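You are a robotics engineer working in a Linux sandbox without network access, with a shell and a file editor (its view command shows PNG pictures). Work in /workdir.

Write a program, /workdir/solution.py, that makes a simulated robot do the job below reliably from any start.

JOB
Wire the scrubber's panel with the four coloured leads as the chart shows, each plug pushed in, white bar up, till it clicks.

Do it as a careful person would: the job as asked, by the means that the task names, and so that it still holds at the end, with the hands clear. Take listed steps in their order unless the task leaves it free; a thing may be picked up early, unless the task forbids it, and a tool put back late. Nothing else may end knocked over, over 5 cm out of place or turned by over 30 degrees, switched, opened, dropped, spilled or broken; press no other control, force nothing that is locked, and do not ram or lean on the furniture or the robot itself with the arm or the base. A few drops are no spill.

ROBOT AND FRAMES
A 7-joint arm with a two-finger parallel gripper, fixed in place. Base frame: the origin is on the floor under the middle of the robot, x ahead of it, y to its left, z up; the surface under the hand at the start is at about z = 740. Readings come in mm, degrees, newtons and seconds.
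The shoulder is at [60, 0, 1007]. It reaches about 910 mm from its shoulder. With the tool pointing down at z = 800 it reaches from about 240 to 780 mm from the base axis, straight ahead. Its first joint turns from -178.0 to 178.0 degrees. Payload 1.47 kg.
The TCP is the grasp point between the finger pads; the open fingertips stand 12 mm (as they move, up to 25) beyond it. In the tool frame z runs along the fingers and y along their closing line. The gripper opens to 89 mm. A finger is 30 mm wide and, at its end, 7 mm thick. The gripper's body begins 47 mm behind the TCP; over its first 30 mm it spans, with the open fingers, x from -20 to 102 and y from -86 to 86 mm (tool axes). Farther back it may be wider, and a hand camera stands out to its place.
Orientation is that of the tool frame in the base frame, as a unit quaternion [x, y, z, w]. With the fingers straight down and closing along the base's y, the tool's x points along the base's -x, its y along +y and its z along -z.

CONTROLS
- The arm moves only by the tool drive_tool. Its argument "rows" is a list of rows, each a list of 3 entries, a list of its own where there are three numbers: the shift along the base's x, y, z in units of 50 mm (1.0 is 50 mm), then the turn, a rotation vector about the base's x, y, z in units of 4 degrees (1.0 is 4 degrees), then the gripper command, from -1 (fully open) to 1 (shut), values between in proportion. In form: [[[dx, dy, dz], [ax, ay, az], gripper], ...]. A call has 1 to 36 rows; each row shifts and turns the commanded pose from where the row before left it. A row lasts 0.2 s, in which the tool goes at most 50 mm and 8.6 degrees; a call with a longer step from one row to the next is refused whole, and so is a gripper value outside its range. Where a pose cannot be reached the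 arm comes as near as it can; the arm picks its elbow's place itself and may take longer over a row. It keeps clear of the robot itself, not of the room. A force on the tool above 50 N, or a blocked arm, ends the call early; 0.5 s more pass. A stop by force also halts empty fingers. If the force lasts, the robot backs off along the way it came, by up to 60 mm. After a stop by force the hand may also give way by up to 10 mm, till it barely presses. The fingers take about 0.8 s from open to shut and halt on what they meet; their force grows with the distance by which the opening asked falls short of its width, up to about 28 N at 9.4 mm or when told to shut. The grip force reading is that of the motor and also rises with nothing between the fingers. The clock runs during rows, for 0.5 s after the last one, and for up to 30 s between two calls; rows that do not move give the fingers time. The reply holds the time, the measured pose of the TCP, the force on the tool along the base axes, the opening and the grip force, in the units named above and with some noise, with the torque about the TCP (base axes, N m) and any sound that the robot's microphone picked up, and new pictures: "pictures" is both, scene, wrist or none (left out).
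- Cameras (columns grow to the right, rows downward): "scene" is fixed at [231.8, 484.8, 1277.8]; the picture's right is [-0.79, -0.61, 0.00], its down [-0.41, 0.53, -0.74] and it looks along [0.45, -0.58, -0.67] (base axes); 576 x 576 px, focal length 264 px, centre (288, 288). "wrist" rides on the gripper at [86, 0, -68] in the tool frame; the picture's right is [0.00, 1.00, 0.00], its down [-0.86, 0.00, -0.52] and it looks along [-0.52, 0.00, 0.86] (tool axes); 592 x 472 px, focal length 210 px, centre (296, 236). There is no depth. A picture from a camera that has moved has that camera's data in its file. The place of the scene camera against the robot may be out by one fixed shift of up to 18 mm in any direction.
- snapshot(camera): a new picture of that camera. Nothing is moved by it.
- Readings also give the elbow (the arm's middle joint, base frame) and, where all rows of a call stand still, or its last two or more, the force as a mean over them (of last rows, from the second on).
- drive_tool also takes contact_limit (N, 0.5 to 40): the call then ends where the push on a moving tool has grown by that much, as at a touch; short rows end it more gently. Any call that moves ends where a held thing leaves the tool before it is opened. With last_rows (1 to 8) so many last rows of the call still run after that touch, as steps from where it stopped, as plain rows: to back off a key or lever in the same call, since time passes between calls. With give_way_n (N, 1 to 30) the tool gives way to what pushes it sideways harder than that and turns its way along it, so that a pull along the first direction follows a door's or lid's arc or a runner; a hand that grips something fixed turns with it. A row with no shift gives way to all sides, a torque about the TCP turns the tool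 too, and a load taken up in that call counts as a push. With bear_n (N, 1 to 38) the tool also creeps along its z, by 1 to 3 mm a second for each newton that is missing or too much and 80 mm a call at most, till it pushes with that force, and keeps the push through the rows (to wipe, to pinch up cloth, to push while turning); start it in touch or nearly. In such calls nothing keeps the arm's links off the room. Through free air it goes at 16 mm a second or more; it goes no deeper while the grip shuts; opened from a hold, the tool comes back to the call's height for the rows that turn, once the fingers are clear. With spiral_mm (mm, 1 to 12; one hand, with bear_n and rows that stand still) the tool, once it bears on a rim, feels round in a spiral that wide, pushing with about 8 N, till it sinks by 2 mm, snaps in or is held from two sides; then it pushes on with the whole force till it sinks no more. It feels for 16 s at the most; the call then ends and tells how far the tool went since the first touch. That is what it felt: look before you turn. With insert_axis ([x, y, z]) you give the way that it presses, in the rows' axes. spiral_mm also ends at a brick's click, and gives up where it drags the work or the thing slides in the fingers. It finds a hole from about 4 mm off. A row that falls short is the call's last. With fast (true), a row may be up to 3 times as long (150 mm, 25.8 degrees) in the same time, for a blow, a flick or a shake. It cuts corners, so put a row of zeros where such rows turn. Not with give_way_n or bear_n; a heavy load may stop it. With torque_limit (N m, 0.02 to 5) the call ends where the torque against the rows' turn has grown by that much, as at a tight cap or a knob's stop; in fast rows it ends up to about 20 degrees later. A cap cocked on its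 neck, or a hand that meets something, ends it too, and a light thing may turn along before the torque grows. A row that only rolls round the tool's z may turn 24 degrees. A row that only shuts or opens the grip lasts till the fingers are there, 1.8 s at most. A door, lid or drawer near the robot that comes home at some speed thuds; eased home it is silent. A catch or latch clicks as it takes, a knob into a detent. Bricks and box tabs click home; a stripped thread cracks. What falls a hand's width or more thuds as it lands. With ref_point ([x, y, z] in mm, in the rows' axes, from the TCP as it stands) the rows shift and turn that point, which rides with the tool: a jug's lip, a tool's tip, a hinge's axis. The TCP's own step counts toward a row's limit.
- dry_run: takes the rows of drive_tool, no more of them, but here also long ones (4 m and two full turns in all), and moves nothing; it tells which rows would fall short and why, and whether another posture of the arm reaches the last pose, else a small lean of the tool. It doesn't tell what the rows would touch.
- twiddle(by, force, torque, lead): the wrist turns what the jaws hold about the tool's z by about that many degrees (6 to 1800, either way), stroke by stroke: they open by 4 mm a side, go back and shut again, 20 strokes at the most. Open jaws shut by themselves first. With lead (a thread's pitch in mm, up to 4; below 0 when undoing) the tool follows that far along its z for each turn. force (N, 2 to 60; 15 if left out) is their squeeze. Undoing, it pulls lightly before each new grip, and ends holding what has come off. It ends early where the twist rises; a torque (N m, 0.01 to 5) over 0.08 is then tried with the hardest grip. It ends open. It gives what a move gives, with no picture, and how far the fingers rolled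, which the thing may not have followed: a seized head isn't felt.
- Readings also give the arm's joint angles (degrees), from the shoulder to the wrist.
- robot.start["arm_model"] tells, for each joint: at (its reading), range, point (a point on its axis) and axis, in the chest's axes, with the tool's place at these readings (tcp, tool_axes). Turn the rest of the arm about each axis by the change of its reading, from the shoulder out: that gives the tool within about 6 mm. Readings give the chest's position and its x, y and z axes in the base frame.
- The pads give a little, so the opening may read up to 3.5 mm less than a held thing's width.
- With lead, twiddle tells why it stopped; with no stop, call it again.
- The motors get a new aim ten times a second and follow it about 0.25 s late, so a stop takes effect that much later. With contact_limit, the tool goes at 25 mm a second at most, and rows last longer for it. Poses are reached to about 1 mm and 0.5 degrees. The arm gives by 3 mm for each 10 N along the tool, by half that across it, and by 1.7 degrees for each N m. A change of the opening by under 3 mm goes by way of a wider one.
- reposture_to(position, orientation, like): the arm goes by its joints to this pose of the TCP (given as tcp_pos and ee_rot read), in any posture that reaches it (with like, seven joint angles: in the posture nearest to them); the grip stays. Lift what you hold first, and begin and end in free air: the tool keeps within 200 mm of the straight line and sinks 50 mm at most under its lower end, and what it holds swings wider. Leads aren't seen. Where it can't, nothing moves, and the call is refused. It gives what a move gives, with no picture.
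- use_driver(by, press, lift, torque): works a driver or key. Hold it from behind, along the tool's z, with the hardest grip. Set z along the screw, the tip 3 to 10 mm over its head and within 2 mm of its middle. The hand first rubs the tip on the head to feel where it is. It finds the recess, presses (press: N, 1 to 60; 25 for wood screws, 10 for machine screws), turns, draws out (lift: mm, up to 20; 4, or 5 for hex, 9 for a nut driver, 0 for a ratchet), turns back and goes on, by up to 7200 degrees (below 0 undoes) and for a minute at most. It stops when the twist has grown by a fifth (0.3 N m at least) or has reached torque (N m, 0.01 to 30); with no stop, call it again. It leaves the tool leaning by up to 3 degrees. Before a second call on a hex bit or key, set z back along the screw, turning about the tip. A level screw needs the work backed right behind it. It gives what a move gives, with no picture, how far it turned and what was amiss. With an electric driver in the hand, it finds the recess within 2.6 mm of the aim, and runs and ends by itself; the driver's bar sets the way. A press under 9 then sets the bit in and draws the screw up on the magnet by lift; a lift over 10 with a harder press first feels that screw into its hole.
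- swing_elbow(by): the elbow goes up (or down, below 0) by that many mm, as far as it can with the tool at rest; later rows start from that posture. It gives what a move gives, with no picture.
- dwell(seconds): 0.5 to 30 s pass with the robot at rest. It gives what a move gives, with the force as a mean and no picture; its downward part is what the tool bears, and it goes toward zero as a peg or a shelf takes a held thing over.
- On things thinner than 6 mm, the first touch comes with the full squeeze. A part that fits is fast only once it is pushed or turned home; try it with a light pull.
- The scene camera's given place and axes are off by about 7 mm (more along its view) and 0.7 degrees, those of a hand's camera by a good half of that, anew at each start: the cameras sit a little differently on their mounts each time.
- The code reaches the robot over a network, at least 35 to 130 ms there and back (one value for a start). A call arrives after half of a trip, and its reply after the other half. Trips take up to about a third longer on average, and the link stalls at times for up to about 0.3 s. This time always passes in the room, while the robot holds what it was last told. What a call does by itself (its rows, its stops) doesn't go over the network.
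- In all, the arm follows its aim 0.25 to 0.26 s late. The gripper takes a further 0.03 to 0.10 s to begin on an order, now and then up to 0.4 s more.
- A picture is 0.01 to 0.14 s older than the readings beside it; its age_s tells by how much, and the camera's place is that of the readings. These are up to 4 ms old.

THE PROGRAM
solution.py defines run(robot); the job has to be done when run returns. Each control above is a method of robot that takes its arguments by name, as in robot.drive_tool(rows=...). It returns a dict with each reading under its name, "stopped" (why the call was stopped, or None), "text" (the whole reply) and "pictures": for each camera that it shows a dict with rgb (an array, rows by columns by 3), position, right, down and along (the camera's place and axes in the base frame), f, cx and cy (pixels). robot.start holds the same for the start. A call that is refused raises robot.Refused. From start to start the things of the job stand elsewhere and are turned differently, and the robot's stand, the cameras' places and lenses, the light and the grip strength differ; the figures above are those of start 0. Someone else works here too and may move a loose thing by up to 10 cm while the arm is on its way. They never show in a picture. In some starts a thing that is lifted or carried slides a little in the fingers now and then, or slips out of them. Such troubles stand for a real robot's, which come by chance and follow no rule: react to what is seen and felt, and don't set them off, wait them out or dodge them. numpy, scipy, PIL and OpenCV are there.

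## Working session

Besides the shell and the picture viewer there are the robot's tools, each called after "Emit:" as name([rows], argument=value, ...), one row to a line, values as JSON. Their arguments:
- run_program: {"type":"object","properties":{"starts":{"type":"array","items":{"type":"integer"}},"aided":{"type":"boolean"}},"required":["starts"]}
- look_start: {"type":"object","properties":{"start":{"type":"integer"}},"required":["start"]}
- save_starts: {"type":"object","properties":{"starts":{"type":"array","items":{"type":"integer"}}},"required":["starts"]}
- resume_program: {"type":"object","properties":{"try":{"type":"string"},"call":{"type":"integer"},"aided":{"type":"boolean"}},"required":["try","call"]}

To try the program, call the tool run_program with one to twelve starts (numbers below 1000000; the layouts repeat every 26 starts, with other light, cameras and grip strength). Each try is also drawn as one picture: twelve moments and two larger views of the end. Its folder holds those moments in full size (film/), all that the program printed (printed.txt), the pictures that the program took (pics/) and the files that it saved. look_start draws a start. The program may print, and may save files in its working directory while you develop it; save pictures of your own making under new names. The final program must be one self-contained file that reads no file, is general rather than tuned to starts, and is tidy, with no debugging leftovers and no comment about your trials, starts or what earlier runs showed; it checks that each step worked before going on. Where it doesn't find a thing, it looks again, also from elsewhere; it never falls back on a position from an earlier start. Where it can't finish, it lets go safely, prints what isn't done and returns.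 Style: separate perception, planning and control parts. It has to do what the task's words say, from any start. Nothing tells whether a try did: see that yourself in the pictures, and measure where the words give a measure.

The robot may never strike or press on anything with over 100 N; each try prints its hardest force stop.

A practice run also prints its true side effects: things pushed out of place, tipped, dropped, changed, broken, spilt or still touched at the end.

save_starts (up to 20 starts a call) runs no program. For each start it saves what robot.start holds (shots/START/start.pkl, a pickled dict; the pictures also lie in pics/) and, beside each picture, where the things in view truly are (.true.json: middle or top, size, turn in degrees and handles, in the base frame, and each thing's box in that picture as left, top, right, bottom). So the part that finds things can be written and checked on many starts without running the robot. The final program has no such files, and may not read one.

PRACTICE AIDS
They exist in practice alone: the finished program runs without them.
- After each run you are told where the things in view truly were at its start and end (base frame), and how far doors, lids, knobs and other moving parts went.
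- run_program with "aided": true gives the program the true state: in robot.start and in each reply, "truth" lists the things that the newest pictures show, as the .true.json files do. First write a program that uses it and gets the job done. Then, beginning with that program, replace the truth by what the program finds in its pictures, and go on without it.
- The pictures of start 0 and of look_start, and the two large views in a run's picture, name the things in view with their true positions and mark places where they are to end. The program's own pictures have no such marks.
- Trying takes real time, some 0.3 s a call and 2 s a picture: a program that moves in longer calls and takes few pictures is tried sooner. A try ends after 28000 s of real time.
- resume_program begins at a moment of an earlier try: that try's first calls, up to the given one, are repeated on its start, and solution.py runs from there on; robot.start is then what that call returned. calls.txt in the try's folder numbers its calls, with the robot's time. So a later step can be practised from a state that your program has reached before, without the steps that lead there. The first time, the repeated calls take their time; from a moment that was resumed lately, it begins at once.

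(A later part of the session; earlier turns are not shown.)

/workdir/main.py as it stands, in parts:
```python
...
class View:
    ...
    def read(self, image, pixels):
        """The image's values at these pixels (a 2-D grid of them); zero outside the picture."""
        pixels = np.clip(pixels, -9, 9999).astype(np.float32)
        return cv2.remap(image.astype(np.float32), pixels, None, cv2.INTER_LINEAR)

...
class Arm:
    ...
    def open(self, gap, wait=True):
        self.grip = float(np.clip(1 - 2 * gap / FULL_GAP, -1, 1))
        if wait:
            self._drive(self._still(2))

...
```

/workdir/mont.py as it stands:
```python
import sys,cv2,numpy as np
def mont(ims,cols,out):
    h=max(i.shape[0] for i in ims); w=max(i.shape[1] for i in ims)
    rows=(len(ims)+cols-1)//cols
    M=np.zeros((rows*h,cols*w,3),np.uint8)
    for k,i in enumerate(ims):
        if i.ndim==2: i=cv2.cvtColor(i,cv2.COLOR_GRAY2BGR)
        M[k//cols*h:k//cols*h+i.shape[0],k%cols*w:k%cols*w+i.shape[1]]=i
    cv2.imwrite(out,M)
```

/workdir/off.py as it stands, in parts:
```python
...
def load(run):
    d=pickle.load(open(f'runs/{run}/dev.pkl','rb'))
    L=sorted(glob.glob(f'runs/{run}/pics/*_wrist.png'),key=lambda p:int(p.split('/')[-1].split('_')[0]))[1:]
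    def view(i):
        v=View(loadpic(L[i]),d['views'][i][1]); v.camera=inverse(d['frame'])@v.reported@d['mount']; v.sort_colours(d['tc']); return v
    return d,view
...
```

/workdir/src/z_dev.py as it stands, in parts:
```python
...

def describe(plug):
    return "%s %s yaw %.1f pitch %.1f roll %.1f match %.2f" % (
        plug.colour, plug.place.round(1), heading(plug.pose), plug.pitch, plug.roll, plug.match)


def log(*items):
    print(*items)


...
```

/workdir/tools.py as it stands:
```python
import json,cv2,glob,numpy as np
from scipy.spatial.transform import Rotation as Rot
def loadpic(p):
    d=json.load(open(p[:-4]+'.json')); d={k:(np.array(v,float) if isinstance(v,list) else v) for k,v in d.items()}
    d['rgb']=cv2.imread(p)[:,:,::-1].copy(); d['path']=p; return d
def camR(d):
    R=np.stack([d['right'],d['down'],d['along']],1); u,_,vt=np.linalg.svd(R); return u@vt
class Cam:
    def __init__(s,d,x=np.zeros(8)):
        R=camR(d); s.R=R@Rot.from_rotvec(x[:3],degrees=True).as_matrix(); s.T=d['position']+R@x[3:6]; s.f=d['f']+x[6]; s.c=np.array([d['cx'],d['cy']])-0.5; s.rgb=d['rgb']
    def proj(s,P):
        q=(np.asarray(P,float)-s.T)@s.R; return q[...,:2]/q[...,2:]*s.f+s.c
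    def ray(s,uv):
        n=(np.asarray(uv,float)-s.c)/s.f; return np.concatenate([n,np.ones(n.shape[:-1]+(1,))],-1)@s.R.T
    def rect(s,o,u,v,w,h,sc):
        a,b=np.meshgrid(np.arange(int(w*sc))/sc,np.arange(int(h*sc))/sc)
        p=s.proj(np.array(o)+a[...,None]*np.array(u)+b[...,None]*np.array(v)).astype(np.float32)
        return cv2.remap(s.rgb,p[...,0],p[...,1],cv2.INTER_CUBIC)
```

```bash
cd /workdir && cat src/c_plugs.py
```

```text
# ---- Plugs ---------------------------------------------------------------------------

def plug_parts():
    """The convex parts of a plug, each as its corner points."""
    back, front, wide, high, bevel = PLUG_BACK, PLUG_FRONT, PLUG_HALF_WIDTH, PLUG_HALF_HEIGHT, 1.2
    full = [(back, front), (-wide, wide), (-high, high)]
    inset = [(low + bevel, top - bevel) for low, top in full]
    body = [corners(*(full[k] if k == axis else inset[k] for k in range(3))) for axis in range(3)]

    def rings(*sections):
        angles = np.arange(8) * np.pi / 4
        return np.array([(x, r * np.cos(a), r * np.sin(a)) for x, r in sections for a in angles])

    parts = {
        "body": np.concatenate(body),
        "nose": corners((front, PLUG_TIP), (-8.4, 8.4), (-5.4, 5.4)),
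        "rib": corners((front, PLUG_TIP), (-2.5, 2.5), (5.0, 7.8)),
        "bar": corners((0.5, front), (-2.5, 2.5), (high + 0.2,)),
        "boot": rings((back, 4.8), (PLUG_TAIL, 3.4)),
        "cable": rings((PLUG_TAIL, 2.3), (PLUG_TAIL - 10, 2.3)),
    }
    for axis, side in itertools.product(range(3), (0, 1)):
        parts[axis, side] = corners(*((full[k][side],) if k == axis else full[k] for k in range(3)))
    return parts


PLUG_PARTS = plug_parts()


class Patch:
    """The piece of a picture around one plug, to be compared with drawings of a plug."""

    # What the layers of a drawing are expected to hold of the lead's colour and of grey:
    # background, the body's three faces in sight, bar, black parts, cable.
    EXPECTED = np.array([[0, 0.85], [0.8, 0], [0.8, 0], [0.8, 0], [0, 1.3], [0, 0.3], [0.85, 0]])
    FIRMNESS = np.array([0.3, 0.02, 0.02, 0.02, 0.2, 1.0, 0.05])

    def __init__(self, view, colour, middle, on_table=True, in_hand=False):
        """Only on the table is the background plain; elsewhere little but the colour counts."""
        self.view, self.weights = view, np.array([1.0, 0.6 if on_table else 0.05])
        radius = 36.0 if on_table else 30.0
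        ball = middle + radius * corners(*[(-0.62, 0.62)] * 3)
        outline = view.project(np.concatenate([ball, middle + radius * np.r_[np.eye(3), -np.eye(3)]]))
        inside = np.zeros(view.grey.shape, np.uint8)
        cv2.fillConvexPoly(inside, cv2.convexHull(np.clip(outline, -999, 1999).astype(np.int32)), 1)
        stride = max(1, int(np.sqrt(inside.sum() / 1500)))
        foreign = sum(mask for name, mask in view.leads.items() if name != colour).astype(np.uint8)
        usable = (inside > 0) & (cv2.dilate(foreign, np.ones((5, 5), np.uint8)) == 0)
        rows, columns = np.nonzero((usable if in_hand else usable & view.free)[::stride, ::stride])
        self.pixels = np.stack([columns, rows], axis=1) * float(stride)
        smooth = cv2.GaussianBlur(view.tint, (0, 0), 0.5 * stride)[::stride, ::stride]
        basis = np.stack([COLOURS[colour], np.ones(3)])
        self.content = smooth[rows, columns] @ np.linalg.pinv(basis)
        self.blur = 0.55 * np.hypot(0.8, 0.5 * stride)
        self.area = max(len(rows), 1)
        self.firmness = self.FIRMNESS * self.area * (0.04 if on_table else 0.002)

    def _cover(self, outline):
        hull = cv2.convexHull(outline.astype(np.float32))[:, 0].astype(float)
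        if len(hull) < 3:
            return np.zeros(len(self.pixels))
        normal = (np.roll(hull, -1, axis=0) - hull)[:, ::-1] * [1, -1]
        normal /= np.linalg.norm(normal, axis=1, keepdims=True)
        outside = (normal @ self.pixels.T - (hull * normal).sum(axis=1)[:, None]).max(axis=0)
        return 0.5 - 0.5 * np.tanh(outside / (2 * self.blur))

    def draw(self, plug):
        """How much of each pixel each layer covers, with the plug at this pose."""
        camera = inverse(plug) @ self.view.camera
        eye = camera[:3, 3]

        def cover(part):
            return self._cover(self.view.project(PLUG_PARTS[part], camera))

        layers = np.zeros((len(self.EXPECTED), len(self.pixels)))
        layers[0] = 1

        def paint(layer, share):
            layers[:] *= 1 - share
            layers[layer] += share

        def paint_end(front):
            if front:
                paint(5, np.maximum(cover("nose"), cover("rib")))
            else:
                paint(6, cover("cable"))
                paint(5, cover("boot"))

        in_front = {True: eye[0] > PLUG_FRONT, False: eye[0] < PLUG_BACK}
        for front in (True, False):
            if not in_front[front]:
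                paint_end(front)
        shown = [in_front[True] or in_front[False], abs(eye[1]) > PLUG_HALF_WIDTH,
                 abs(eye[2]) > PLUG_HALF_HEIGHT]
        faces = np.array([(cover((axis, int(eye[axis] > 0))) + 1e-4) * shown[axis] for axis in range(3)])
        body = cover("body")
        layers *= 1 - body
        layers[1:4] += body * faces / (faces.sum(axis=0) + 1e-9)
        if eye[2] > PLUG_HALF_HEIGHT:
            paint(4, cover("bar"))
        for front in (True, False):
            if in_front[front]:
                paint_end(front)
        return layers

    def misfit(self, plug):
        """The difference between the picture and the best shading of a plug at this pose."""
        layers = self.draw(plug)
        system = layers @ layers.T + np.diag(self.firmness)
        change = np.linalg.solve(system, layers @ (self.content - layers.T @ self.EXPECTED))
        errors = np.concatenate([layers.T @ (self.EXPECTED + change) - self.content,
                                 np.sqrt(self.firmness)[:, None] * change]) * self.weights
        return (errors / np.sqrt(1 + np.abs(errors) / 0.3)).ravel()

    def blank_cost(self):
        """What is left unexplained if there is no plug at all."""
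        errors = (self.content - [0, np.median(self.content[:, 1])]) * self.weights
        return (errors ** 2 / (1 + np.abs(errors) / 0.3)).sum()


def refine_plug(patches, start, freedom, rounds=8):
    """Adjusts a plug's pose to the patches. Returns the pose and what is left unexplained.

    freedom tells how far each of the six ways to move (in the plug's frame) may plausibly go.
    """
    free = np.flatnonzero(freedom)
    stiffness = 0.35 / np.asarray(freedom, float)[free]
    probe = np.array([0.2, 0.2, 0.2, 0.8, 0.8, 0.8])[free]

    def place(x):
        step = np.zeros(6)
        step[free] = x
        return start @ nudge(step)

    def misfit(x):
        return np.concatenate([patch.misfit(place(x)) for patch in patches] + [stiffness * x])

    x = np.zeros(len(free))
    errors = misfit(x)
    for _ in range(rounds):
        slopes = np.stack([(misfit(x + step) - errors) / step.sum() for step in np.diag(probe)], axis=1)
        step = -np.linalg.lstsq(slopes, errors, rcond=None)[0]
        trials = [(x + gain * step, misfit(x + gain * step)) for gain in (1.0, 2.0)]
        better = min(trials, key=lambda trial: trial[1] @ trial[1])
        if better[1] @ better[1] > 0.9995 * (errors @ errors):
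            break
        x, errors = better
    return place(x), float(errors @ errors)


@dataclass(eq=False)
class Plug:
    colour: str
    pose: np.ndarray
    match: float        # the share of the picture's contrast there that a plug explains

    @property
    def place(self):
        return self.pose[:3, 3]

    @property
    def roll(self):
        return np.degrees(np.arctan2(self.pose[2, 1], self.pose[2, 2]))

    @property
    def pitch(self):
        return np.degrees(np.arcsin(self.pose[2, 0]))

    @property
    def upright(self):
        return abs(self.roll) < 45 and abs(self.pitch) < 30

    @property
    def tilt(self):
        """The roll away from the nearest of its faces; zero if too small to be told."""
        tilt = (self.roll + 45) % 90 - 45
        return tilt if abs(tilt) > 6 else 0.0

    @property
    def half_height(self):
        return PLUG_HALF_WIDTH if 45 < abs(self.roll) < 135 else PLUG_HALF_HEIGHT

    @property
    def propped(self):
        """Whether something lies under it."""
        return self.place[2] > self.half_height + 2 or self.tilt != 0 or abs(self.pitch) > 6


def patches_of(views, colour, middle, on_table=True):
    """The patches of those views that show this spot, the best first."""
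    near = middle + corners((-14, 14), (-14, 14), (0,))
    views = [view for view in views if view.sees(view.project(near)[None]).all()]
    views.sort(key=lambda view: np.linalg.norm(view.camera[:3, 3] - middle))
    patches = [Patch(view, colour, middle, on_table) for view in views[:3]]
    return [patch for patch in patches if patch.area > 100]


def measure_plug(views, colour, middle, known):
    """Fits a plug, lying any way up, to what the views show around this spot.

    A plug that the last look showed there is tried first, as it may not have moved.
    """
    patches = patches_of(views, colour, middle)
    if len(patches) < (2 if middle[2] > PLUG_HALF_WIDTH else 1):
        return None
    loose = [15, 15, 15, 40, 40, 40] if len(patches) > 1 else [15, 15, 1, 5, 5, 40]
    blank = sum(patch.blank_cost() for patch in patches)
    for plug in known:
        if plug.colour == colour and plug.match > 0.8 and np.linalg.norm(plug.place - middle) < 12:
            again, cost = refine_plug(patches, plug.pose, loose)
            if 1 - cost / blank > max(0.8, plug.match - 0.04) and np.allclose(again[:3, :3], plug.pose[:3, :3], atol=0.1):
                return Plug(colour, again, 1 - cost / blank)
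    guesses = []
    for roll in (0, 90, -90, 180) + (45, -45) * int(middle[2] > PLUG_HALF_WIDTH):
        height = PLUG_HALF_WIDTH if abs(roll) == 90 else PLUG_HALF_HEIGHT
        poses = [pose([*middle[:2], max(height, middle[2])], yaw, 0, roll) for yaw in range(0, 360, 20)]
        start = min(poses, key=lambda guess: (patches[0].misfit(guess) ** 2).sum())
        guesses += [start] if roll else [start, start @ pose(yaw=180)]
    rough = [refine_plug(patches[:2], guess, loose, rounds=3) for guess in guesses]
    rough.sort(key=lambda fit: fit[1])
    close = [fit[0] for fit in rough[:3] if fit[1] < 1.3 * rough[0][1]]
    best, cost = min((refine_plug(patches, guess, loose) for guess in close), key=lambda fit: fit[1])
    return Plug(colour, best, 1 - cost / blank)


def coloured_spots(views, colour, seated, height):
    """Places at this height where this colour is as thick as a plug, the plainest first."""
    grid = plane_grid(HeightMap.XS, HeightMap.YS, height)
    disc = cv2.getStructuringElement(cv2.MORPH_ELLIPSE, (11, 11)).astype(np.float32)
    total, weight = np.zeros(grid.shape[:2]), np.zeros(grid.shape[:2])
    for view in views:
        free = view.free.astype(np.uint8)
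        for socket in seated:
            outline = view.project(transform(socket_pose(socket), 1.25 * PLUG_PARTS["body"]))
            cv2.fillConvexPoly(free, cv2.convexHull(np.clip(outline, -999, 1999).astype(np.int32)), 0)
        pixels = view.project(grid)
        nearness = (200 / np.linalg.norm(grid - view.camera[:3, 3], axis=2)) ** 6
        nearness *= cv2.filter2D(view.read(free, pixels), -1, disc / disc.sum()) > 0.7
        ink = view.read(view.leads[colour] & (free > 0), pixels)
        total += nearness * cv2.filter2D(ink, -1, disc / disc.sum())
        weight += nearness
    thickness = cv2.GaussianBlur(total / (weight + 1e-4), (0, 0), 2.0) * HeightMap.open_table()
    spots = []
    while thickness.max() > 0.36 and len(spots) < 5:
        row, column = np.unravel_index(thickness.argmax(), thickness.shape)
        spots.append(grid[row, column])
        cv2.circle(thickness, (int(column), int(row)), 10, 0, -1)
    return spots


def find_plugs(views, colour, count, seated, known=()):
    """Up to count loose plugs of this colour: on the table, or else hanging on cables above it."""
    found = []
    for height in (PLUG_HALF_HEIGHT, 24.0, 42.0):
        for spot in coloured_spots(views, colour, seated, height):
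            sure = [plug for plug in found if plug.match > 0.74]
            if len(sure) >= count:
                return sure[:count]
            if any(np.linalg.norm((plug.place - spot)[:2]) < 12 + 0.7 * abs(plug.place[2] - height) for plug in sure):
                continue
            plug = measure_plug(views, colour, spot, known)
            if plug and plug.match > 0.5 and plug.place[2] > 4:
                rivals = [other for other in found if distance(plug.pose, other.pose) < 19]
                if all(plug.match > other.match for other in rivals):
                    found = sorted([other for other in found if other not in rivals] + [plug], key=lambda p: -p.match)
    return found[:count]


def find_seated(views, wiring):
    """For each socket that is well in sight: the plug of its colour that sticks in it, or None."""
    found = {}
    for socket, colour in enumerate(wiring):
        home = socket_pose(socket)
        near = [view for view in views if distance(view.camera, home) < 330]
        patches = patches_of(near, colour, home[:3, 3] - [4, 0, 0], on_table=False)[:2]
        if not patches:
            continue
        found[socket] = None
        if (patches[0].content[:, 0] > 0.25).mean() > 0.05:
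            fits = [refine_plug(patches, shifted(home, [x, 0, 0]), [10, 0.5, 0.2, 0, 2, 0]) for x in (0, -8)]
            fit, cost = min(fits, key=lambda fit: fit[1])
            plug = Plug(colour, fit, 1 - cost / sum(patch.blank_cost() for patch in patches))
            offset = plug.place - home[:3, 3]
            log("      socket", socket, offset.round(1), round(plug.pitch, 1), "match", round(plug.match, 2), len(patches))
            if plug.match > 0.6 and -13 < offset[0] < 4 and np.abs(offset[1:]).max() < 4:
                found[socket] = plug
    return found


def measure_held(view, colour, hand, expected):
    """The pose, in the hand's frame, of the plug between the fingers; None if there is none.

    One picture tells the plug's bearing well, but its distance and pitch only roughly. So the
    distance stays as expected, and so does the pitch unless it has clearly changed.
    """
    patch = Patch(view, colour, transform(hand, expected[:3, 3]), on_table=False, in_hand=True)
    if (patch.content[:, 0] > 0.25).mean() < 0.04:
        return None
    starts = [hand @ expected @ pose([x, 0, z]) for x, z in ((0, 0), (4, 3), (-4, -4))]
    fits = [refine_plug([patch], start, [15, 1, 15, 0, 40, 0]) for start in starts]
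    seen = inverse(hand) @ min(fits, key=lambda fit: fit[1])[0]
    eye = transform(inverse(hand), view.camera[:3, 3])
    sight = (seen[:3, 3] - eye) / np.linalg.norm(seen[:3, 3] - eye)
    turn = np.degrees(Rotation.from_matrix(seen[:3, :3] @ expected[:3, :3].T).magnitude())
    log("   in hand: off", (seen[:3, 3] - expected[:3, 3]).round(1), "pitch", round(Plug("", seen, 0).pitch - Plug("", expected, 0).pitch, 1))
    held = (seen if turn > 8 else expected).copy()
    held[:3, 3] = eye + sight * ((expected[:3, 3] - eye) @ sight)
    return held


def held_by_touch(held, hand, error):
    """Slides a held plug's pose along the camera's line of sight, so that its x changes by error."""
    sight = held[:3, 3] - CAMERA_IN_HAND
    return shifted(held, sight * np.clip(error, -6, 6) / (hand[0, :3] @ sight))


# ---- What lies on the table ----------------------------------------------------------

class HeightMap:
    """Heights above the table around the panel's front, in cells of 2 mm."""

    XS, YS = np.arange(-460.0, 200, 2), np.arange(-720.0, 720, 2)

    def __init__(self, heights=None):
        self.heights = np.zeros((len(self.XS), len(self.YS)), np.float32) if heights is None else heights

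    @classmethod
    def open_table(cls):
        """Marks the cells before and beside the panel."""
        return cls.XS[:, None] < np.where(np.abs(cls.YS) < 345, 10, 110)

    def cells(self, points):
        return (np.asarray(points)[..., :2] - [self.XS[0], self.YS[0]]) / 2

    def at(self, points):
        cells = np.round(self.cells(points)).astype(int)
        return self.heights[np.clip(cells[..., 0], 0, len(self.XS) - 1),
                            np.clip(cells[..., 1], 0, len(self.YS) - 1)]

    def outline(self, points):
        mask = np.zeros(self.heights.shape, np.uint8)
        hull = cv2.convexHull(np.round(self.cells(points)[:, ::-1] * 16).astype(np.int32))
        return cv2.fillConvexPoly(mask, hull, 1, shift=4) > 0

    def add(self, points):
        """Adds a convex solid, given by its corners, with all that is under it."""
        inside = self.outline(points)
        self.heights[inside] = np.maximum(self.heights[inside], points[:, 2].max())


def colour_codes(view):
    """For each pixel: 0 if the hand hides it, 1 if it shows no lead, else 2 + the lead's index."""
    codes = view.free.astype(np.uint8)
    for grow in (3, 1):
        for index, mask in enumerate(view.leads.values()):
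            codes[(cv2.dilate(mask.astype(np.uint8), np.ones((grow, grow), np.uint8)) > 0) & view.free] = 2 + index
    return codes


def map_leads(views):
    """Where each lead lies and how high: a place is taken where all views agree on its colour."""
    levels = np.arange(-9.0, 58, 3)
    xs = HeightMap.XS[HeightMap.XS < 110]
    votes = np.zeros((1 + len(COLOURS), len(levels), len(xs), len(HeightMap.YS)), np.uint8)
    for view in views:
        codes = colour_codes(view)
        near = np.flatnonzero(np.abs(HeightMap.YS - view.camera[1, 3]) < 1.3 * view.camera[2, 3])
        for index, level in enumerate(levels):
            pixels = np.clip(view.project(plane_grid(xs, HeightMap.YS[near], level)), -9, 9999)
            seen = cv2.remap(codes, pixels.astype(np.float32), None, cv2.INTER_NEAREST)
            for code, count in enumerate(votes[:, index], start=1):
                count[:, near[0]:near[-1] + 1] += seen == code
    possible = (votes[0] == 0) & HeightMap.open_table()[:len(xs)]
    maps = {}
    for name, count in zip(COLOURS, votes[1:]):
        taken = possible & (count > 1)
        pieces, _ = ndimage.label(taken, np.ones((3, 3, 3)))
        for label, box in enumerate(ndimage.find_objects(pieces), start=1):
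            afloat = levels[box[0].start] > 6
            if afloat and max(side.stop - side.start for side in box[1:]) < 12:
                taken[box] &= pieces[box] != label
        middle = np.tensordot(levels.astype(np.float32), taken, 1) / np.maximum(taken.sum(axis=0), 1)
        glimpsed = (possible & (count == 1))[np.searchsorted(levels, 3)]
        maps[name] = HeightMap()
        maps[name].heights[:len(xs)] = np.where(taken.any(axis=0) & (middle > -4), np.maximum(middle + 2, 4), 4 * glimpsed)
    return maps


def trace_cable(lead, plug, length=140.0, step=6.0):
    """Poses along the cable from this plug's tail on, each with its x axis toward the plug."""
    support = HeightMap(cv2.GaussianBlur((lead.heights > 0).astype(np.float32), (0, 0), 1.2))
    point, yaw = transform(plug.pose, [PLUG_TAIL, 0, 0]), heading(plug.pose)
    turns = np.arange(-30.0, 31, 5)
    course, unseen = [], []
    while len(course) * step < length and len(unseen) < 4:
        scores = sum(support.at(point - ahead * step * direction(yaw + turns)) for ahead in (1, 1.5, 2)) / 3
        yaw += turns[(scores - 0.003 * np.abs(turns)).argmax()]
        point = point - step * direction(yaw)
        unseen.append(pose([*point[:2], max(lead.at(point), 4) - 2], yaw))
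        if support.at(point) > 0.3:
            course, unseen = course + unseen, []
    return course
```

```bash
cd /workdir && cp -r src src_v3 && python3 - <<'P'
s=open('src/z_dev.py').read()
s=s.replace('''def describe(plug):''','''_print = print


def _file(*items):
    with open("log.txt", "a") as f:
        _print(*items, file=f)


def print(*items):
    _file(*items)
    _print(*items)


def describe(plug):''')
head,tail=s.split('def describe(plug):')
tail=tail.replace('print(','_file(')
open('src/z_dev.py','w').write(head+'def describe(plug):'+tail)
P
cat > rs.sh <<'E'
# rs.sh NNN : summary of a batch
cd /workdir; for d in runs/$1_start*; do f=$d/log.txt; [ -f $f ] || f=$d/printed.txt; echo "== $d  steps $(grep -c ^STEP $f) t $(tail -1 $d/calls.txt | cut -d' ' -f2) winds $(grep -c 'wind wrist' $f)"; grep -E "^(Setb|No pic|Cannot|Not done|Traceback|STEP (lay|drag|roll|press))|heard pop|LIMIT|pulled" $f | cut -c1-${2:-130}; done
E
cat vs.py off.py; ls runs/014_start3 runs/014_start3/pics | head -30; grep -n -B14 -A3 "slid too far" runs/014_start3/printed.txt | cut -c1-200
```

```text
import sys,cv2,glob
from mont import mont
# vs.py run cols [crop] view-indexes
run=sys.argv[1]; cols=int(sys.argv[2]); ids=sys.argv[3:]; crop=ids[0]=='c'; ids=ids[crop:]
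L=sorted(glob.glob(f'runs/{run}/pics/*_wrist.png'),key=lambda p:int(p.split('/')[-1].split('_')[0]))[1:]
ims=[]
for i in ids:
    im=cv2.imread(L[int(i)])[::-1,::-1].copy()
    if crop: im=cv2.resize(im[110:260,211:381],None,fx=3,fy=3,interpolation=cv2.INTER_CUBIC)
    cv2.putText(im,i+' '+L[int(i)].split('/')[-1][:3],(5,20),0,0.7,(0,255,255),2); ims.append(im)
mont(ims,cols,'v/a.png')
# offline replay of a run's surveys:  off.py run [survey numbers]
import sys,pickle,glob,time,json,cv2,numpy as np
from main import *
from tools import loadpic
def load(run):
    d=pickle.load(open(f'runs/{run}/dev.pkl','rb'))
    L=sorted(glob.glob(f'runs/{run}/pics/*_wrist.png'),key=lambda p:int(p.split('/')[-1].split('_')[0]))[1:]
    def view(i):
        v=View(loadpic(L[i]),d['views'][i][1]); v.camera=inverse(d['frame'])@v.reported@d['mount']; v.sort_colours(d['tc']); return v
    return d,view
def table(d,view,k,refind=True):
    s=d['surveys'][k]; S=[view(i) for i in range(s['first'],s['last']+1)]; W=d['wiring']
    seated={n:Plug(*p) for n,p in s['seated'].items()}
    loose=[Plug(*p) for p in s['loose']]
    if refind:
        known=[Plug(*p) for p in d['surveys'][k-1]['loose']] if k else []
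        loose=[]
        for col in COLOURS:
            n=sum(w==col and j not in seated for j,w in enumerate(W)); loose+=find_plugs(S,col,n,seated,known) if n else []
    return S,Table(map_leads(S),loose,seated)
if __name__=='__main__':
    d,view=load(sys.argv[1])
    for k in map(int,sys.argv[2:]):
        t=time.time(); S,T=table(d,view,k); t1=time.time()
        print('--- survey',k,'seated',sorted(T.seated))
        for p in d['surveys'][k]['loose']: print('  was',describe(Plug(*p)))
        for p in T.loose: print('  now',describe(p))
        st=Planner(Reach(d['frame'],d['surveys'][k]['side']),T,d['wiring'],[]).next_step()
        class A: reply={'time_s':0}
        if st: log_step(st,A)
        print('times %.1f %.1f'%(t1-t,time.time()-t1))
runs/014_start3:
calls.txt
dev.pkl
film
film.png
pics
printed.txt
solution.py

runs/014_start3/pics:
000_scene.json
000_scene.png
000_wrist.json
000_wrist.png
001_wrist.json
001_wrist.png
008_wrist.json
008_wrist.png
016_wrist.json
016_wrist.png
019_wrist.json
019_wrist.png
023_wrist.json
023_wrist.png
026_wrist.json
026_wrist.png
030_wrist.json
030_wrist.png
034_wrist.json
034_wrist.png
113-   plug green [-102.5  -29.9    8.6] yaw 59.7 pitch 0.5 roll 2.9 match 0.87
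114-   plug blue [-72.5 342.    7.5] yaw -5.0 pitch -0.8 roll 5.0 match 0.87
115-   plug blue [-84.3 237.7   8.2] yaw -5.3 pitch 0.5 roll 6.2 match 0.85
116-      option red 3 regret 3.9 cover 0.0 burden 0.0 0.5
117-      option yellow 2 regret 3.6 cover 0.0 burden 0.0 0.0
118-      option green 5 regret 3.3 cover 0.0 burden 0.0 0.0
119-      option blue 1 regret 32.7 cover 0.0 burden 0.0 0.5
120-      option blue 4 regret 0.0 cover 0.0 burden 0.0 3.0
121-STEP insert blue body -> 4 side 1 gap 36.0 cost 0.0/3.0 hand [-90. 236.  29.] [-5.  0.  6.] to [-38. -25.  62.] t 306.8
122-   close blue [-84.3 237.8   8.2] yaw -5.4 pitch 0.5 roll 6.2 match 0.88
123-   down [-0.3  0.6 -0.5]
124-   gap 22.0 25.4 held [  4.9   0.  -20.9] [102, 48, -54, 106, 56, 55, 162]
125-   in hand: off [ 4.2 -0.2 -8.7] pitch 30.3
126-      t 354.4  heard None stop stopped in row 9: the force on the tool changed by as much as was asked; the commanded pos [1.4, 0.8, 0.4]
127:Setback with a blue plug: the plug has slid too far in the fingers
128-      socket 0 [-0.5 -0.  -0. ] 1.2 match 0.88 1
129-      socket 6 [-1.9 -0.2  0.4] -2.1 match 0.85 2
130-SURVEY 5 views 43 to 47 t 372.5 seated [0, 6, 7] clicked [0, 6, 7]
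```

```bash
cd /workdir && sed -n 100,330p runs/014_start3/printed.txt | grep -v "option\|socket . \[" | cut -c1-170; python3 vs.py 014_start3 3 41 42 43 44 45 46
```

```text
   down [ 0.5 -0.4  0.5]
   gap 22.0 25.2 held [  4.9   0.  -18.1] [54, 56, -51, 89, 49, 59, 128]
   in hand: off [ 3.1 -0.9 -2. ] pitch -1.3
   at [-17.1  -0.3  -0.1] held [  5.3  -1.  -17.7]
      t 285.2  heard None stop stopped in row 5: the force on the tool changed by as much as was asked; the commanded pos [-0.7, -0.3, -0.2]
   touched [-11.4  -0.1   1.3]
      t 289.4  heard snap stop stopped in row 4: it sank and bears again, or is held from two sides; the commanded pose i [-1.1, -0.5, 0.2]
   pushed [-1.4 -0.3  1.5] snap 1 [41, 66, -47, 54, 43, 77, 138]
SURVEY 4 views 36 to 40 t 306.8 seated [0, 6, 7] clicked [0, 6, 7]
   plug red [-125.3   63.     8.4] yaw -51.2 pitch -0.9 roll 0.6 match 0.81
   plug yellow [-53.8 -94.5   9.1] yaw -1.2 pitch -1.2 roll 3.0 match 0.81
   plug green [-102.5  -29.9    8.6] yaw 59.7 pitch 0.5 roll 2.9 match 0.87
   plug blue [-72.5 342.    7.5] yaw -5.0 pitch -0.8 roll 5.0 match 0.87
   plug blue [-84.3 237.7   8.2] yaw -5.3 pitch 0.5 roll 6.2 match 0.85
STEP insert blue body -> 4 side 1 gap 36.0 cost 0.0/3.0 hand [-90. 236.  29.] [-5.  0.  6.] to [-38. -25.  62.] t 306.8
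   close blue [-84.3 237.8   8.2] yaw -5.4 pitch 0.5 roll 6.2 match 0.88
   down [-0.3  0.6 -0.5]
   gap 22.0 25.4 held [  4.9   0.  -20.9] [102, 48, -54, 106, 56, 55, 162]
   in hand: off [ 4.2 -0.2 -8.7] pitch 30.3
      t 354.4  heard None stop stopped in row 9: the force on the tool changed by as much as was asked; the commanded pos [1.4, 0.8, 0.4]
Setback with a blue plug: the plug has slid too far in the fingers
SURVEY 5 views 43 to 47 t 372.5 seated [0, 6, 7] clicked [0, 6, 7]
   plug red [-109.7   41.9    8.1] yaw -59.5 pitch -0.7 roll 1.2 match 0.81
   plug yellow [-53.7 -94.5   9.1] yaw -1.1 pitch -1.4 roll 2.6 match 0.81
   plug green [-100.6  -31.2    8.7] yaw 59.0 pitch 1.0 roll 3.2 match 0.88
   plug blue [-81.9 224.3  15.5] yaw 122.2 pitch 20.0 roll -159.4 match 0.60
   wind wrist 1 was 1 [126, 36, -74, 107, 38, 67, 174]
SURVEY 6 views 48 to 54 t 430.2 seated [0, 6, 7] clicked [0, 6, 7]
   plug red [-109.7   42.     8.2] yaw -59.2 pitch -0.7 roll 3.3 match 0.83
   plug yellow [-53.4 -94.7   9.3] yaw -1.6 pitch -2.7 roll 1.3 match 0.83
   plug green [-100.4  -31.3    8.6] yaw 58.4 pitch -0.4 roll 1.0 match 0.85
   plug blue [-175.8  632.4   55.6] yaw 76.6 pitch 30.7 roll 126.8 match 0.63
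   plug blue [-187.   698.     7.5] yaw 79.2 pitch 2.8 roll -91.2 match 0.62
STEP insert red body -> 3 side -1 gap 36.0 cost 0.0/0.5 hand [-112.   47.   26.] [-59.   0.   0.] to [-39.  25.  59.] t 430.2
   wind wrist -1 was 1 [96, 50, -36, 60, 28, 72, 176]
   close red [-109.7   42.6    8.2] yaw -59.2 pitch -0.7 roll 3.3 match 0.85
   down [-0.4  0.4 -0.4]
   gap 22.0 24.5 held [  6.    0.  -18.2] [48, 28, -10, 116, 8, 36, -134]
   in hand: off [ 1.4 -0.7 -2.8] pitch -6.1
   at [-16.5  -0.2   0.4] held [  5.2  -0.8 -19. ]
      t 493.8  heard None stop stopped in row 7: the force on the tool changed by as much as was asked; the commanded pos [0.2, 0.0, -1.2]
   touched [-9.1  0.2 -0.4]
      t 497.4  heard snap stop stopped in row 4: it sank and bears again, or is held from two sides; the commanded pose i [-0.6, 0.2, -0.1]
   pushed [0.1 0.2 0.2] snap 1 [17, 47, 28, 81, -24, 62, -174]
SURVEY 7 views 57 to 63 t 522.3 seated [0, 3, 6, 7] clicked [0, 3, 6, 7]
   plug yellow [-53.4 -94.5   9.1] yaw -1.1 pitch -1.7 roll 2.4 match 0.82
   plug green [-100.5  -31.2    8.5] yaw 58.6 pitch 0.2 roll 2.0 match 0.88
   plug blue [-78.3 229.2  12.1] yaw -121.5 pitch 40.5 roll 179.1 match 0.54
SURVEY 8 views 64 to 70 t 573.9 seated [0, 3, 6, 7] clicked [0, 3, 6, 7]
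   plug yellow [-53.4 -94.5   9.3] yaw -1.8 pitch -2.9 roll 1.4 match 0.83
   plug green [-100.5  -31.1    8.6] yaw 58.4 pitch -0.1 roll 1.1 match 0.85
   plug blue [ -39.9 -715.1    9. ] yaw -79.5 pitch 45.8 roll -94.9 match 0.52
   plug blue [-78.7 230.3  10.7] yaw 61.7 pitch -5.4 roll -4.4 match 0.51
STEP insert yellow body -> 2 side -1 gap 36.0 cost 0.0/0.1 hand [-59. -94.  27.] [-2.  0.  0.] to [-39.  75.  58.] t 573.9
   close yellow [-53.4 -94.8   9.3] yaw -1.9 pitch -2.9 roll 1.4 match 0.85
   down [ 0.3 -0.1 -0.5]
   gap 22.1 25.6 held [  5.2   0.  -17. ] [-14, 57, 54, 90, -51, 60, -170]
   in hand: off [ 1.5 -0.9 -0.4] pitch -2.1
   at [-17.    0.4   0.3] held [  5.6  -0.9 -16.5]
      t 627.2  heard None stop stopped in row 7: the force on the tool changed by as much as was asked; the commanded pos [0.1, 0.1, 0.9]
   touched [-10.6  -0.3   1.2]
      t 630.6  heard snap stop stopped in row 4: it sank and bears again, or is held from two sides; the commanded pose i [-1.3, 0.2, -1.0]
   pushed [-0.9 -0.2  1.2] snap 1 [2, 56, 56, 88, -50, 64, -156]
SURVEY 9 views 73 to 79 t 655.7 seated [0, 2, 3, 6, 7] clicked [0, 2, 3, 6, 7]
   plug green [-100.2  -33.2    9.5] yaw 60.4 pitch -3.4 roll 0.8 match 0.85
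   plug blue [ -67.1 -691.7   59.3] yaw 131.4 pitch -12.3 roll 160.0 match 0.64
   plug blue [ -55.4 -702.2   43.9] yaw 92.7 pitch -37.0 roll -93.2 match 0.62
STEP insert green body -> 5 side 1 gap 36.0 cost 0.0/0.5 hand [-103.  -38.   27.] [60.  0.  0.] to [-40. -75.  58.] t 655.7
   wind wrist 1 was -1 [-38, 57, 49, 56, -45, 58, -168]
   close green [-99.4 -33.7   9.4] yaw 60.7 pitch -3.4 roll 0.8 match 0.88
   down [-0.8 -0.4 -1.3]
   gap 22.1 24.9 held [  5.7   0.  -17.4] [19, 32, 12, 110, -10, 40, 110]
   in hand: off [ 5.6 -0.5 -6.3] pitch 1.0
   at [-17.3   0.1   0.4] held [  5.2  -0.7 -18. ]
      t 720.1  heard None stop stopped in row 6: the force on the tool changed by as much as was asked; the commanded pos [0.4, 0.4, 0.3]
   touched [-10.3  -0.2  -0. ]
      t 723.8  heard snap stop stopped in row 4: it sank and bears again, or is held from two sides; the commanded pose i [0.6, 0.0, -1.1]
   pushed [-1.1  0.1  0.5] snap 1 [29, 46, 0, 78, 0, 59, 163]
SURVEY 10 views 82 to 87 t 745.8 seated [0, 2, 3, 5, 6, 7] clicked [0, 2, 3, 5, 6, 7]
   plug blue [-145.3 -606.9  119.6] yaw -117.4 pitch 63.7 roll 98.9 match 0.52
   plug blue [-93.5 221.1  36.9] yaw -55.8 pitch 22.9 roll 173.8 match 0.51
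      remedy blue 4 None
      remedy blue 1 ('roll', 'boot', 4.6)
STEP roll blue boot -> None side 1 gap 16.0 cost 0.9/26.9 hand [-107.  249.   50.] [124.   0.  18.] to [-119.  240.   46.] t 745.8
   close blue [-85.8 215.3  40.4] yaw -71.3 pitch 23.7 roll 179.9 match 0.17
Setback with a blue plug: the plug is no longer where it was
SURVEY 11 views 89 to 95 t 808.0 seated [0, 2, 3, 5, 6, 7] clicked [0, 2, 3, 5, 6, 7]
   plug blue [ -62.5 -716.8   21.6] yaw -68.9 pitch 50.3 roll 79.6 match 0.68
SURVEY 12 views 96 to 102 t 858.6 seated [0, 2, 3, 5, 6, 7] clicked [0, 2, 3, 5, 6, 7]
   plug blue [-173.5  623.    65.6] yaw 75.9 pitch 35.4 roll 130.0 match 0.65
   plug blue [-181.7  677.3   26.7] yaw 83.9 pitch 2.0 roll 97.5 match 0.62
      remedy blue 4 ('roll', 'boot', 5.6)
STEP roll blue boot -> None side 1 gap 16.0 cost 0.0/13.4 hand [-179.  593.   79.] [76.  0.  8.] to [-191.  596.   75.] t 858.6
   wind wrist 1 was 1 [102, 54, -50, 60, 40, 75, 170]
Setback with a blue plug: out of reach
SURVEY 13 views 103 to 108 t 917.6 seated [0, 2, 3, 5, 6, 7] clicked [0, 2, 3, 5, 6, 7]
   plug blue [-254.9  645.1   20.5] yaw 78.4 pitch 25.8 roll 107.6 match 0.58
   plug blue [-68.8 217.9  13. ] yaw 145.8 pitch -0.2 roll -148.1 match 0.51
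      remedy blue 4 ('drag', 'body', 39.7)
      remedy blue 1 ('roll', 'boot', 2.2)
STEP roll blue boot -> None side 1 gap 16.0 cost 0.0/28.9 hand [-257.  614.   34.] [78.  0. 18.] to [-272.  617.   29.] t 917.6
   wind wrist 1 was 1 [68, 48, -61, 80, 42, 76, 141]
Setback with a blue plug: out of reach
SURVEY 14 views 109 to 114 t 978.1 seated [0, 2, 3, 5, 6, 7] clicked [0, 2, 3, 5, 6, 7]
   plug blue [-68.9 217.8  13.8] yaw 146.7 pitch 1.5 roll -154.6 match 0.51
   wind wrist 1 was 1 [126, 36, -74, 107, 38, 67, 174]
SURVEY 15 views 115 to 121 t 1031.4 seated [0, 2, 3, 5, 6, 7] clicked [0, 2, 3, 5, 6, 7]
   plug blue [-175.3  630.6   60.8] yaw 76.5 pitch 35.4 roll 128.8 match 0.64
   plug blue [-189.3  702.7    4.6] yaw 78.5 pitch 3.1 roll -92.6 match 0.62
      remedy blue 4 ('roll', 'boot', 8.6)
STEP roll blue boot -> None side 1 gap 16.0 cost 0.0/15.1 hand [-180.  600.   75.] [76.  0.  8.] to [-193.  603.   70.] t 1031.4
   wind wrist 1 was 1 [96, 50, -36, 60, 27, 72, 176]
Setback with a blue plug: out of reach
SURVEY 16 views 122 to 127 t 1083.4 seated [0, 2, 3, 5, 6, 7] clicked [0, 2, 3, 5, 6, 7]
   plug blue [-282.4  566.2   69.5] yaw -57.8 pitch -7.4 roll -98.5 match 0.72
   plug blue [-309.8  632.3    9.9] yaw 89.7 pitch 28.1 roll 167.1 match 0.68
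      remedy blue 4 ('roll', 'boot', 2.0)
STEP roll blue boot -> None side 1 gap 16.0 cost 0.0/11.2 hand [-295.  594.   83.] [122.   0.  18.] to [-308.  586.   78.] t 1083.4
   wind wrist 1 was 1 [67, 46, -58, 80, 39, 75, 142]
Setback with a blue plug: out of reach
SURVEY 17 views 128 to 133 t 1139.6 seated [0, 2, 3, 5, 6, 7] clicked [0, 2, 3, 5, 6, 7]
   plug blue [-67.4 216.4  14.4] yaw 148.7 pitch 0.2 roll 32.9 match 0.51
   wind wrist 1 was 1 [126, 37, -74, 106, 39, 67, 174]
SURVEY 18 views 134 to 140 t 1199.2 seated [0, 2, 3, 5, 6, 7] clicked [0, 2, 3, 5, 6, 7]
   plug blue [-172.5  626.4   63.9] yaw 75.9 pitch 35.8 roll 129.1 match 0.64
   plug blue [-184.5  700.8    7.6] yaw 69.8 pitch 22.1 roll -168.7 match 0.60
      remedy blue 4 ('roll', 'boot', 13.2)
STEP roll blue boot -> None side -1 gap 16.0 cost 0.0/17.9 hand [-178.  596.   78.] [-104.    0.   -8.] to [-190.  599.   73.] t 1199.2
   wind wrist -1 was 1 [95, 50, -34, 60, 27, 72, 175]
```

View /workdir/v/a.png

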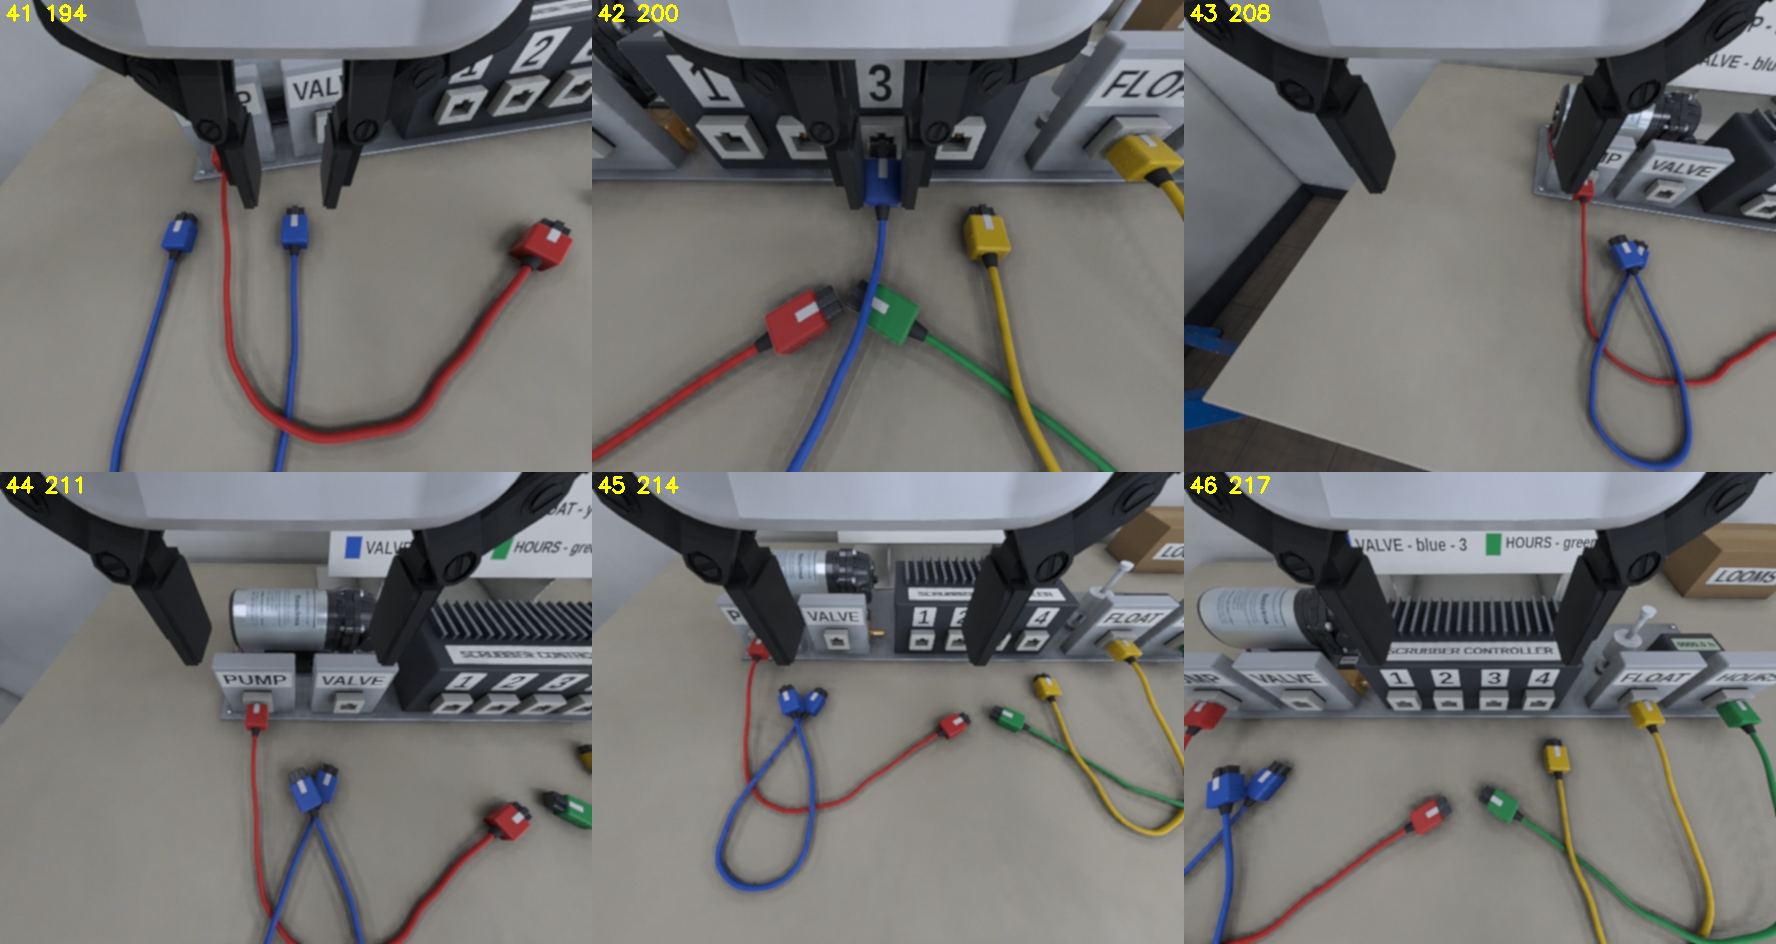

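```bash
cd /workdir && cat > inhand.py <<'P'
# list in-hand views of runs with the logged offsets
import sys,pickle,glob,cv2,re,numpy as np
from mont import mont
ims=[]
for run in sorted(glob.glob('runs/%s_start*'%sys.argv[1])):
    d=pickle.load(open(run+'/dev.pkl','rb'))
    L=sorted(glob.glob(f'{run}/pics/*_wrist.png'),key=lambda p:int(p.split('/')[-1].split('_')[0]))[1:]
    import os
    f=run+'/log.txt' if os.path.exists(run+'/log.txt') else run+'/printed.txt'
    lines=[l for l in open(f) if 'in hand' in l]
    idx=[i for i,v in enumerate(d['views']) if v[1]<26 and (d['frame'][:3,:3].T@(np.array(v[0])-d['frame'][:3,3]))[2]<140 ]
    print(run,len(lines),len(idx))
    for l,i in zip(lines,idx):
        p=float(l.split('pitch')[1])
        if abs(p)>float(sys.argv[2]) or (len(ims)<2):
            im=cv2.imread(L[i])[::-1,::-1].copy(); im=cv2.resize(im[120:240,246:346],None,fx=3.6,fy=3.6,interpolation=cv2.INTER_CUBIC)
            cv2.putText(im,run[9:]+' v%d p%.1f'%(i,p),(5,20),0,0.7,(0,255,255),2);cv2.putText(im,l.split('off')[1].split('pitch')[0],(5,45),0,0.7,(0,255,255),2); ims.append(im)
mont(ims,5,'v/a.png')
P
python3 inhand.py 014 7
```

```text
runs/014_start1 8 8
runs/014_start10 8 8
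runs/014_start11 9 9
runs/014_start12 9 9
runs/014_start14 9 9
runs/014_start2 9 9
runs/014_start3 9 9
runs/014_start5 9 9
runs/014_start6 8 8
runs/014_start7 9 9
runs/014_start8 9 8
runs/014_start9 8 8
```

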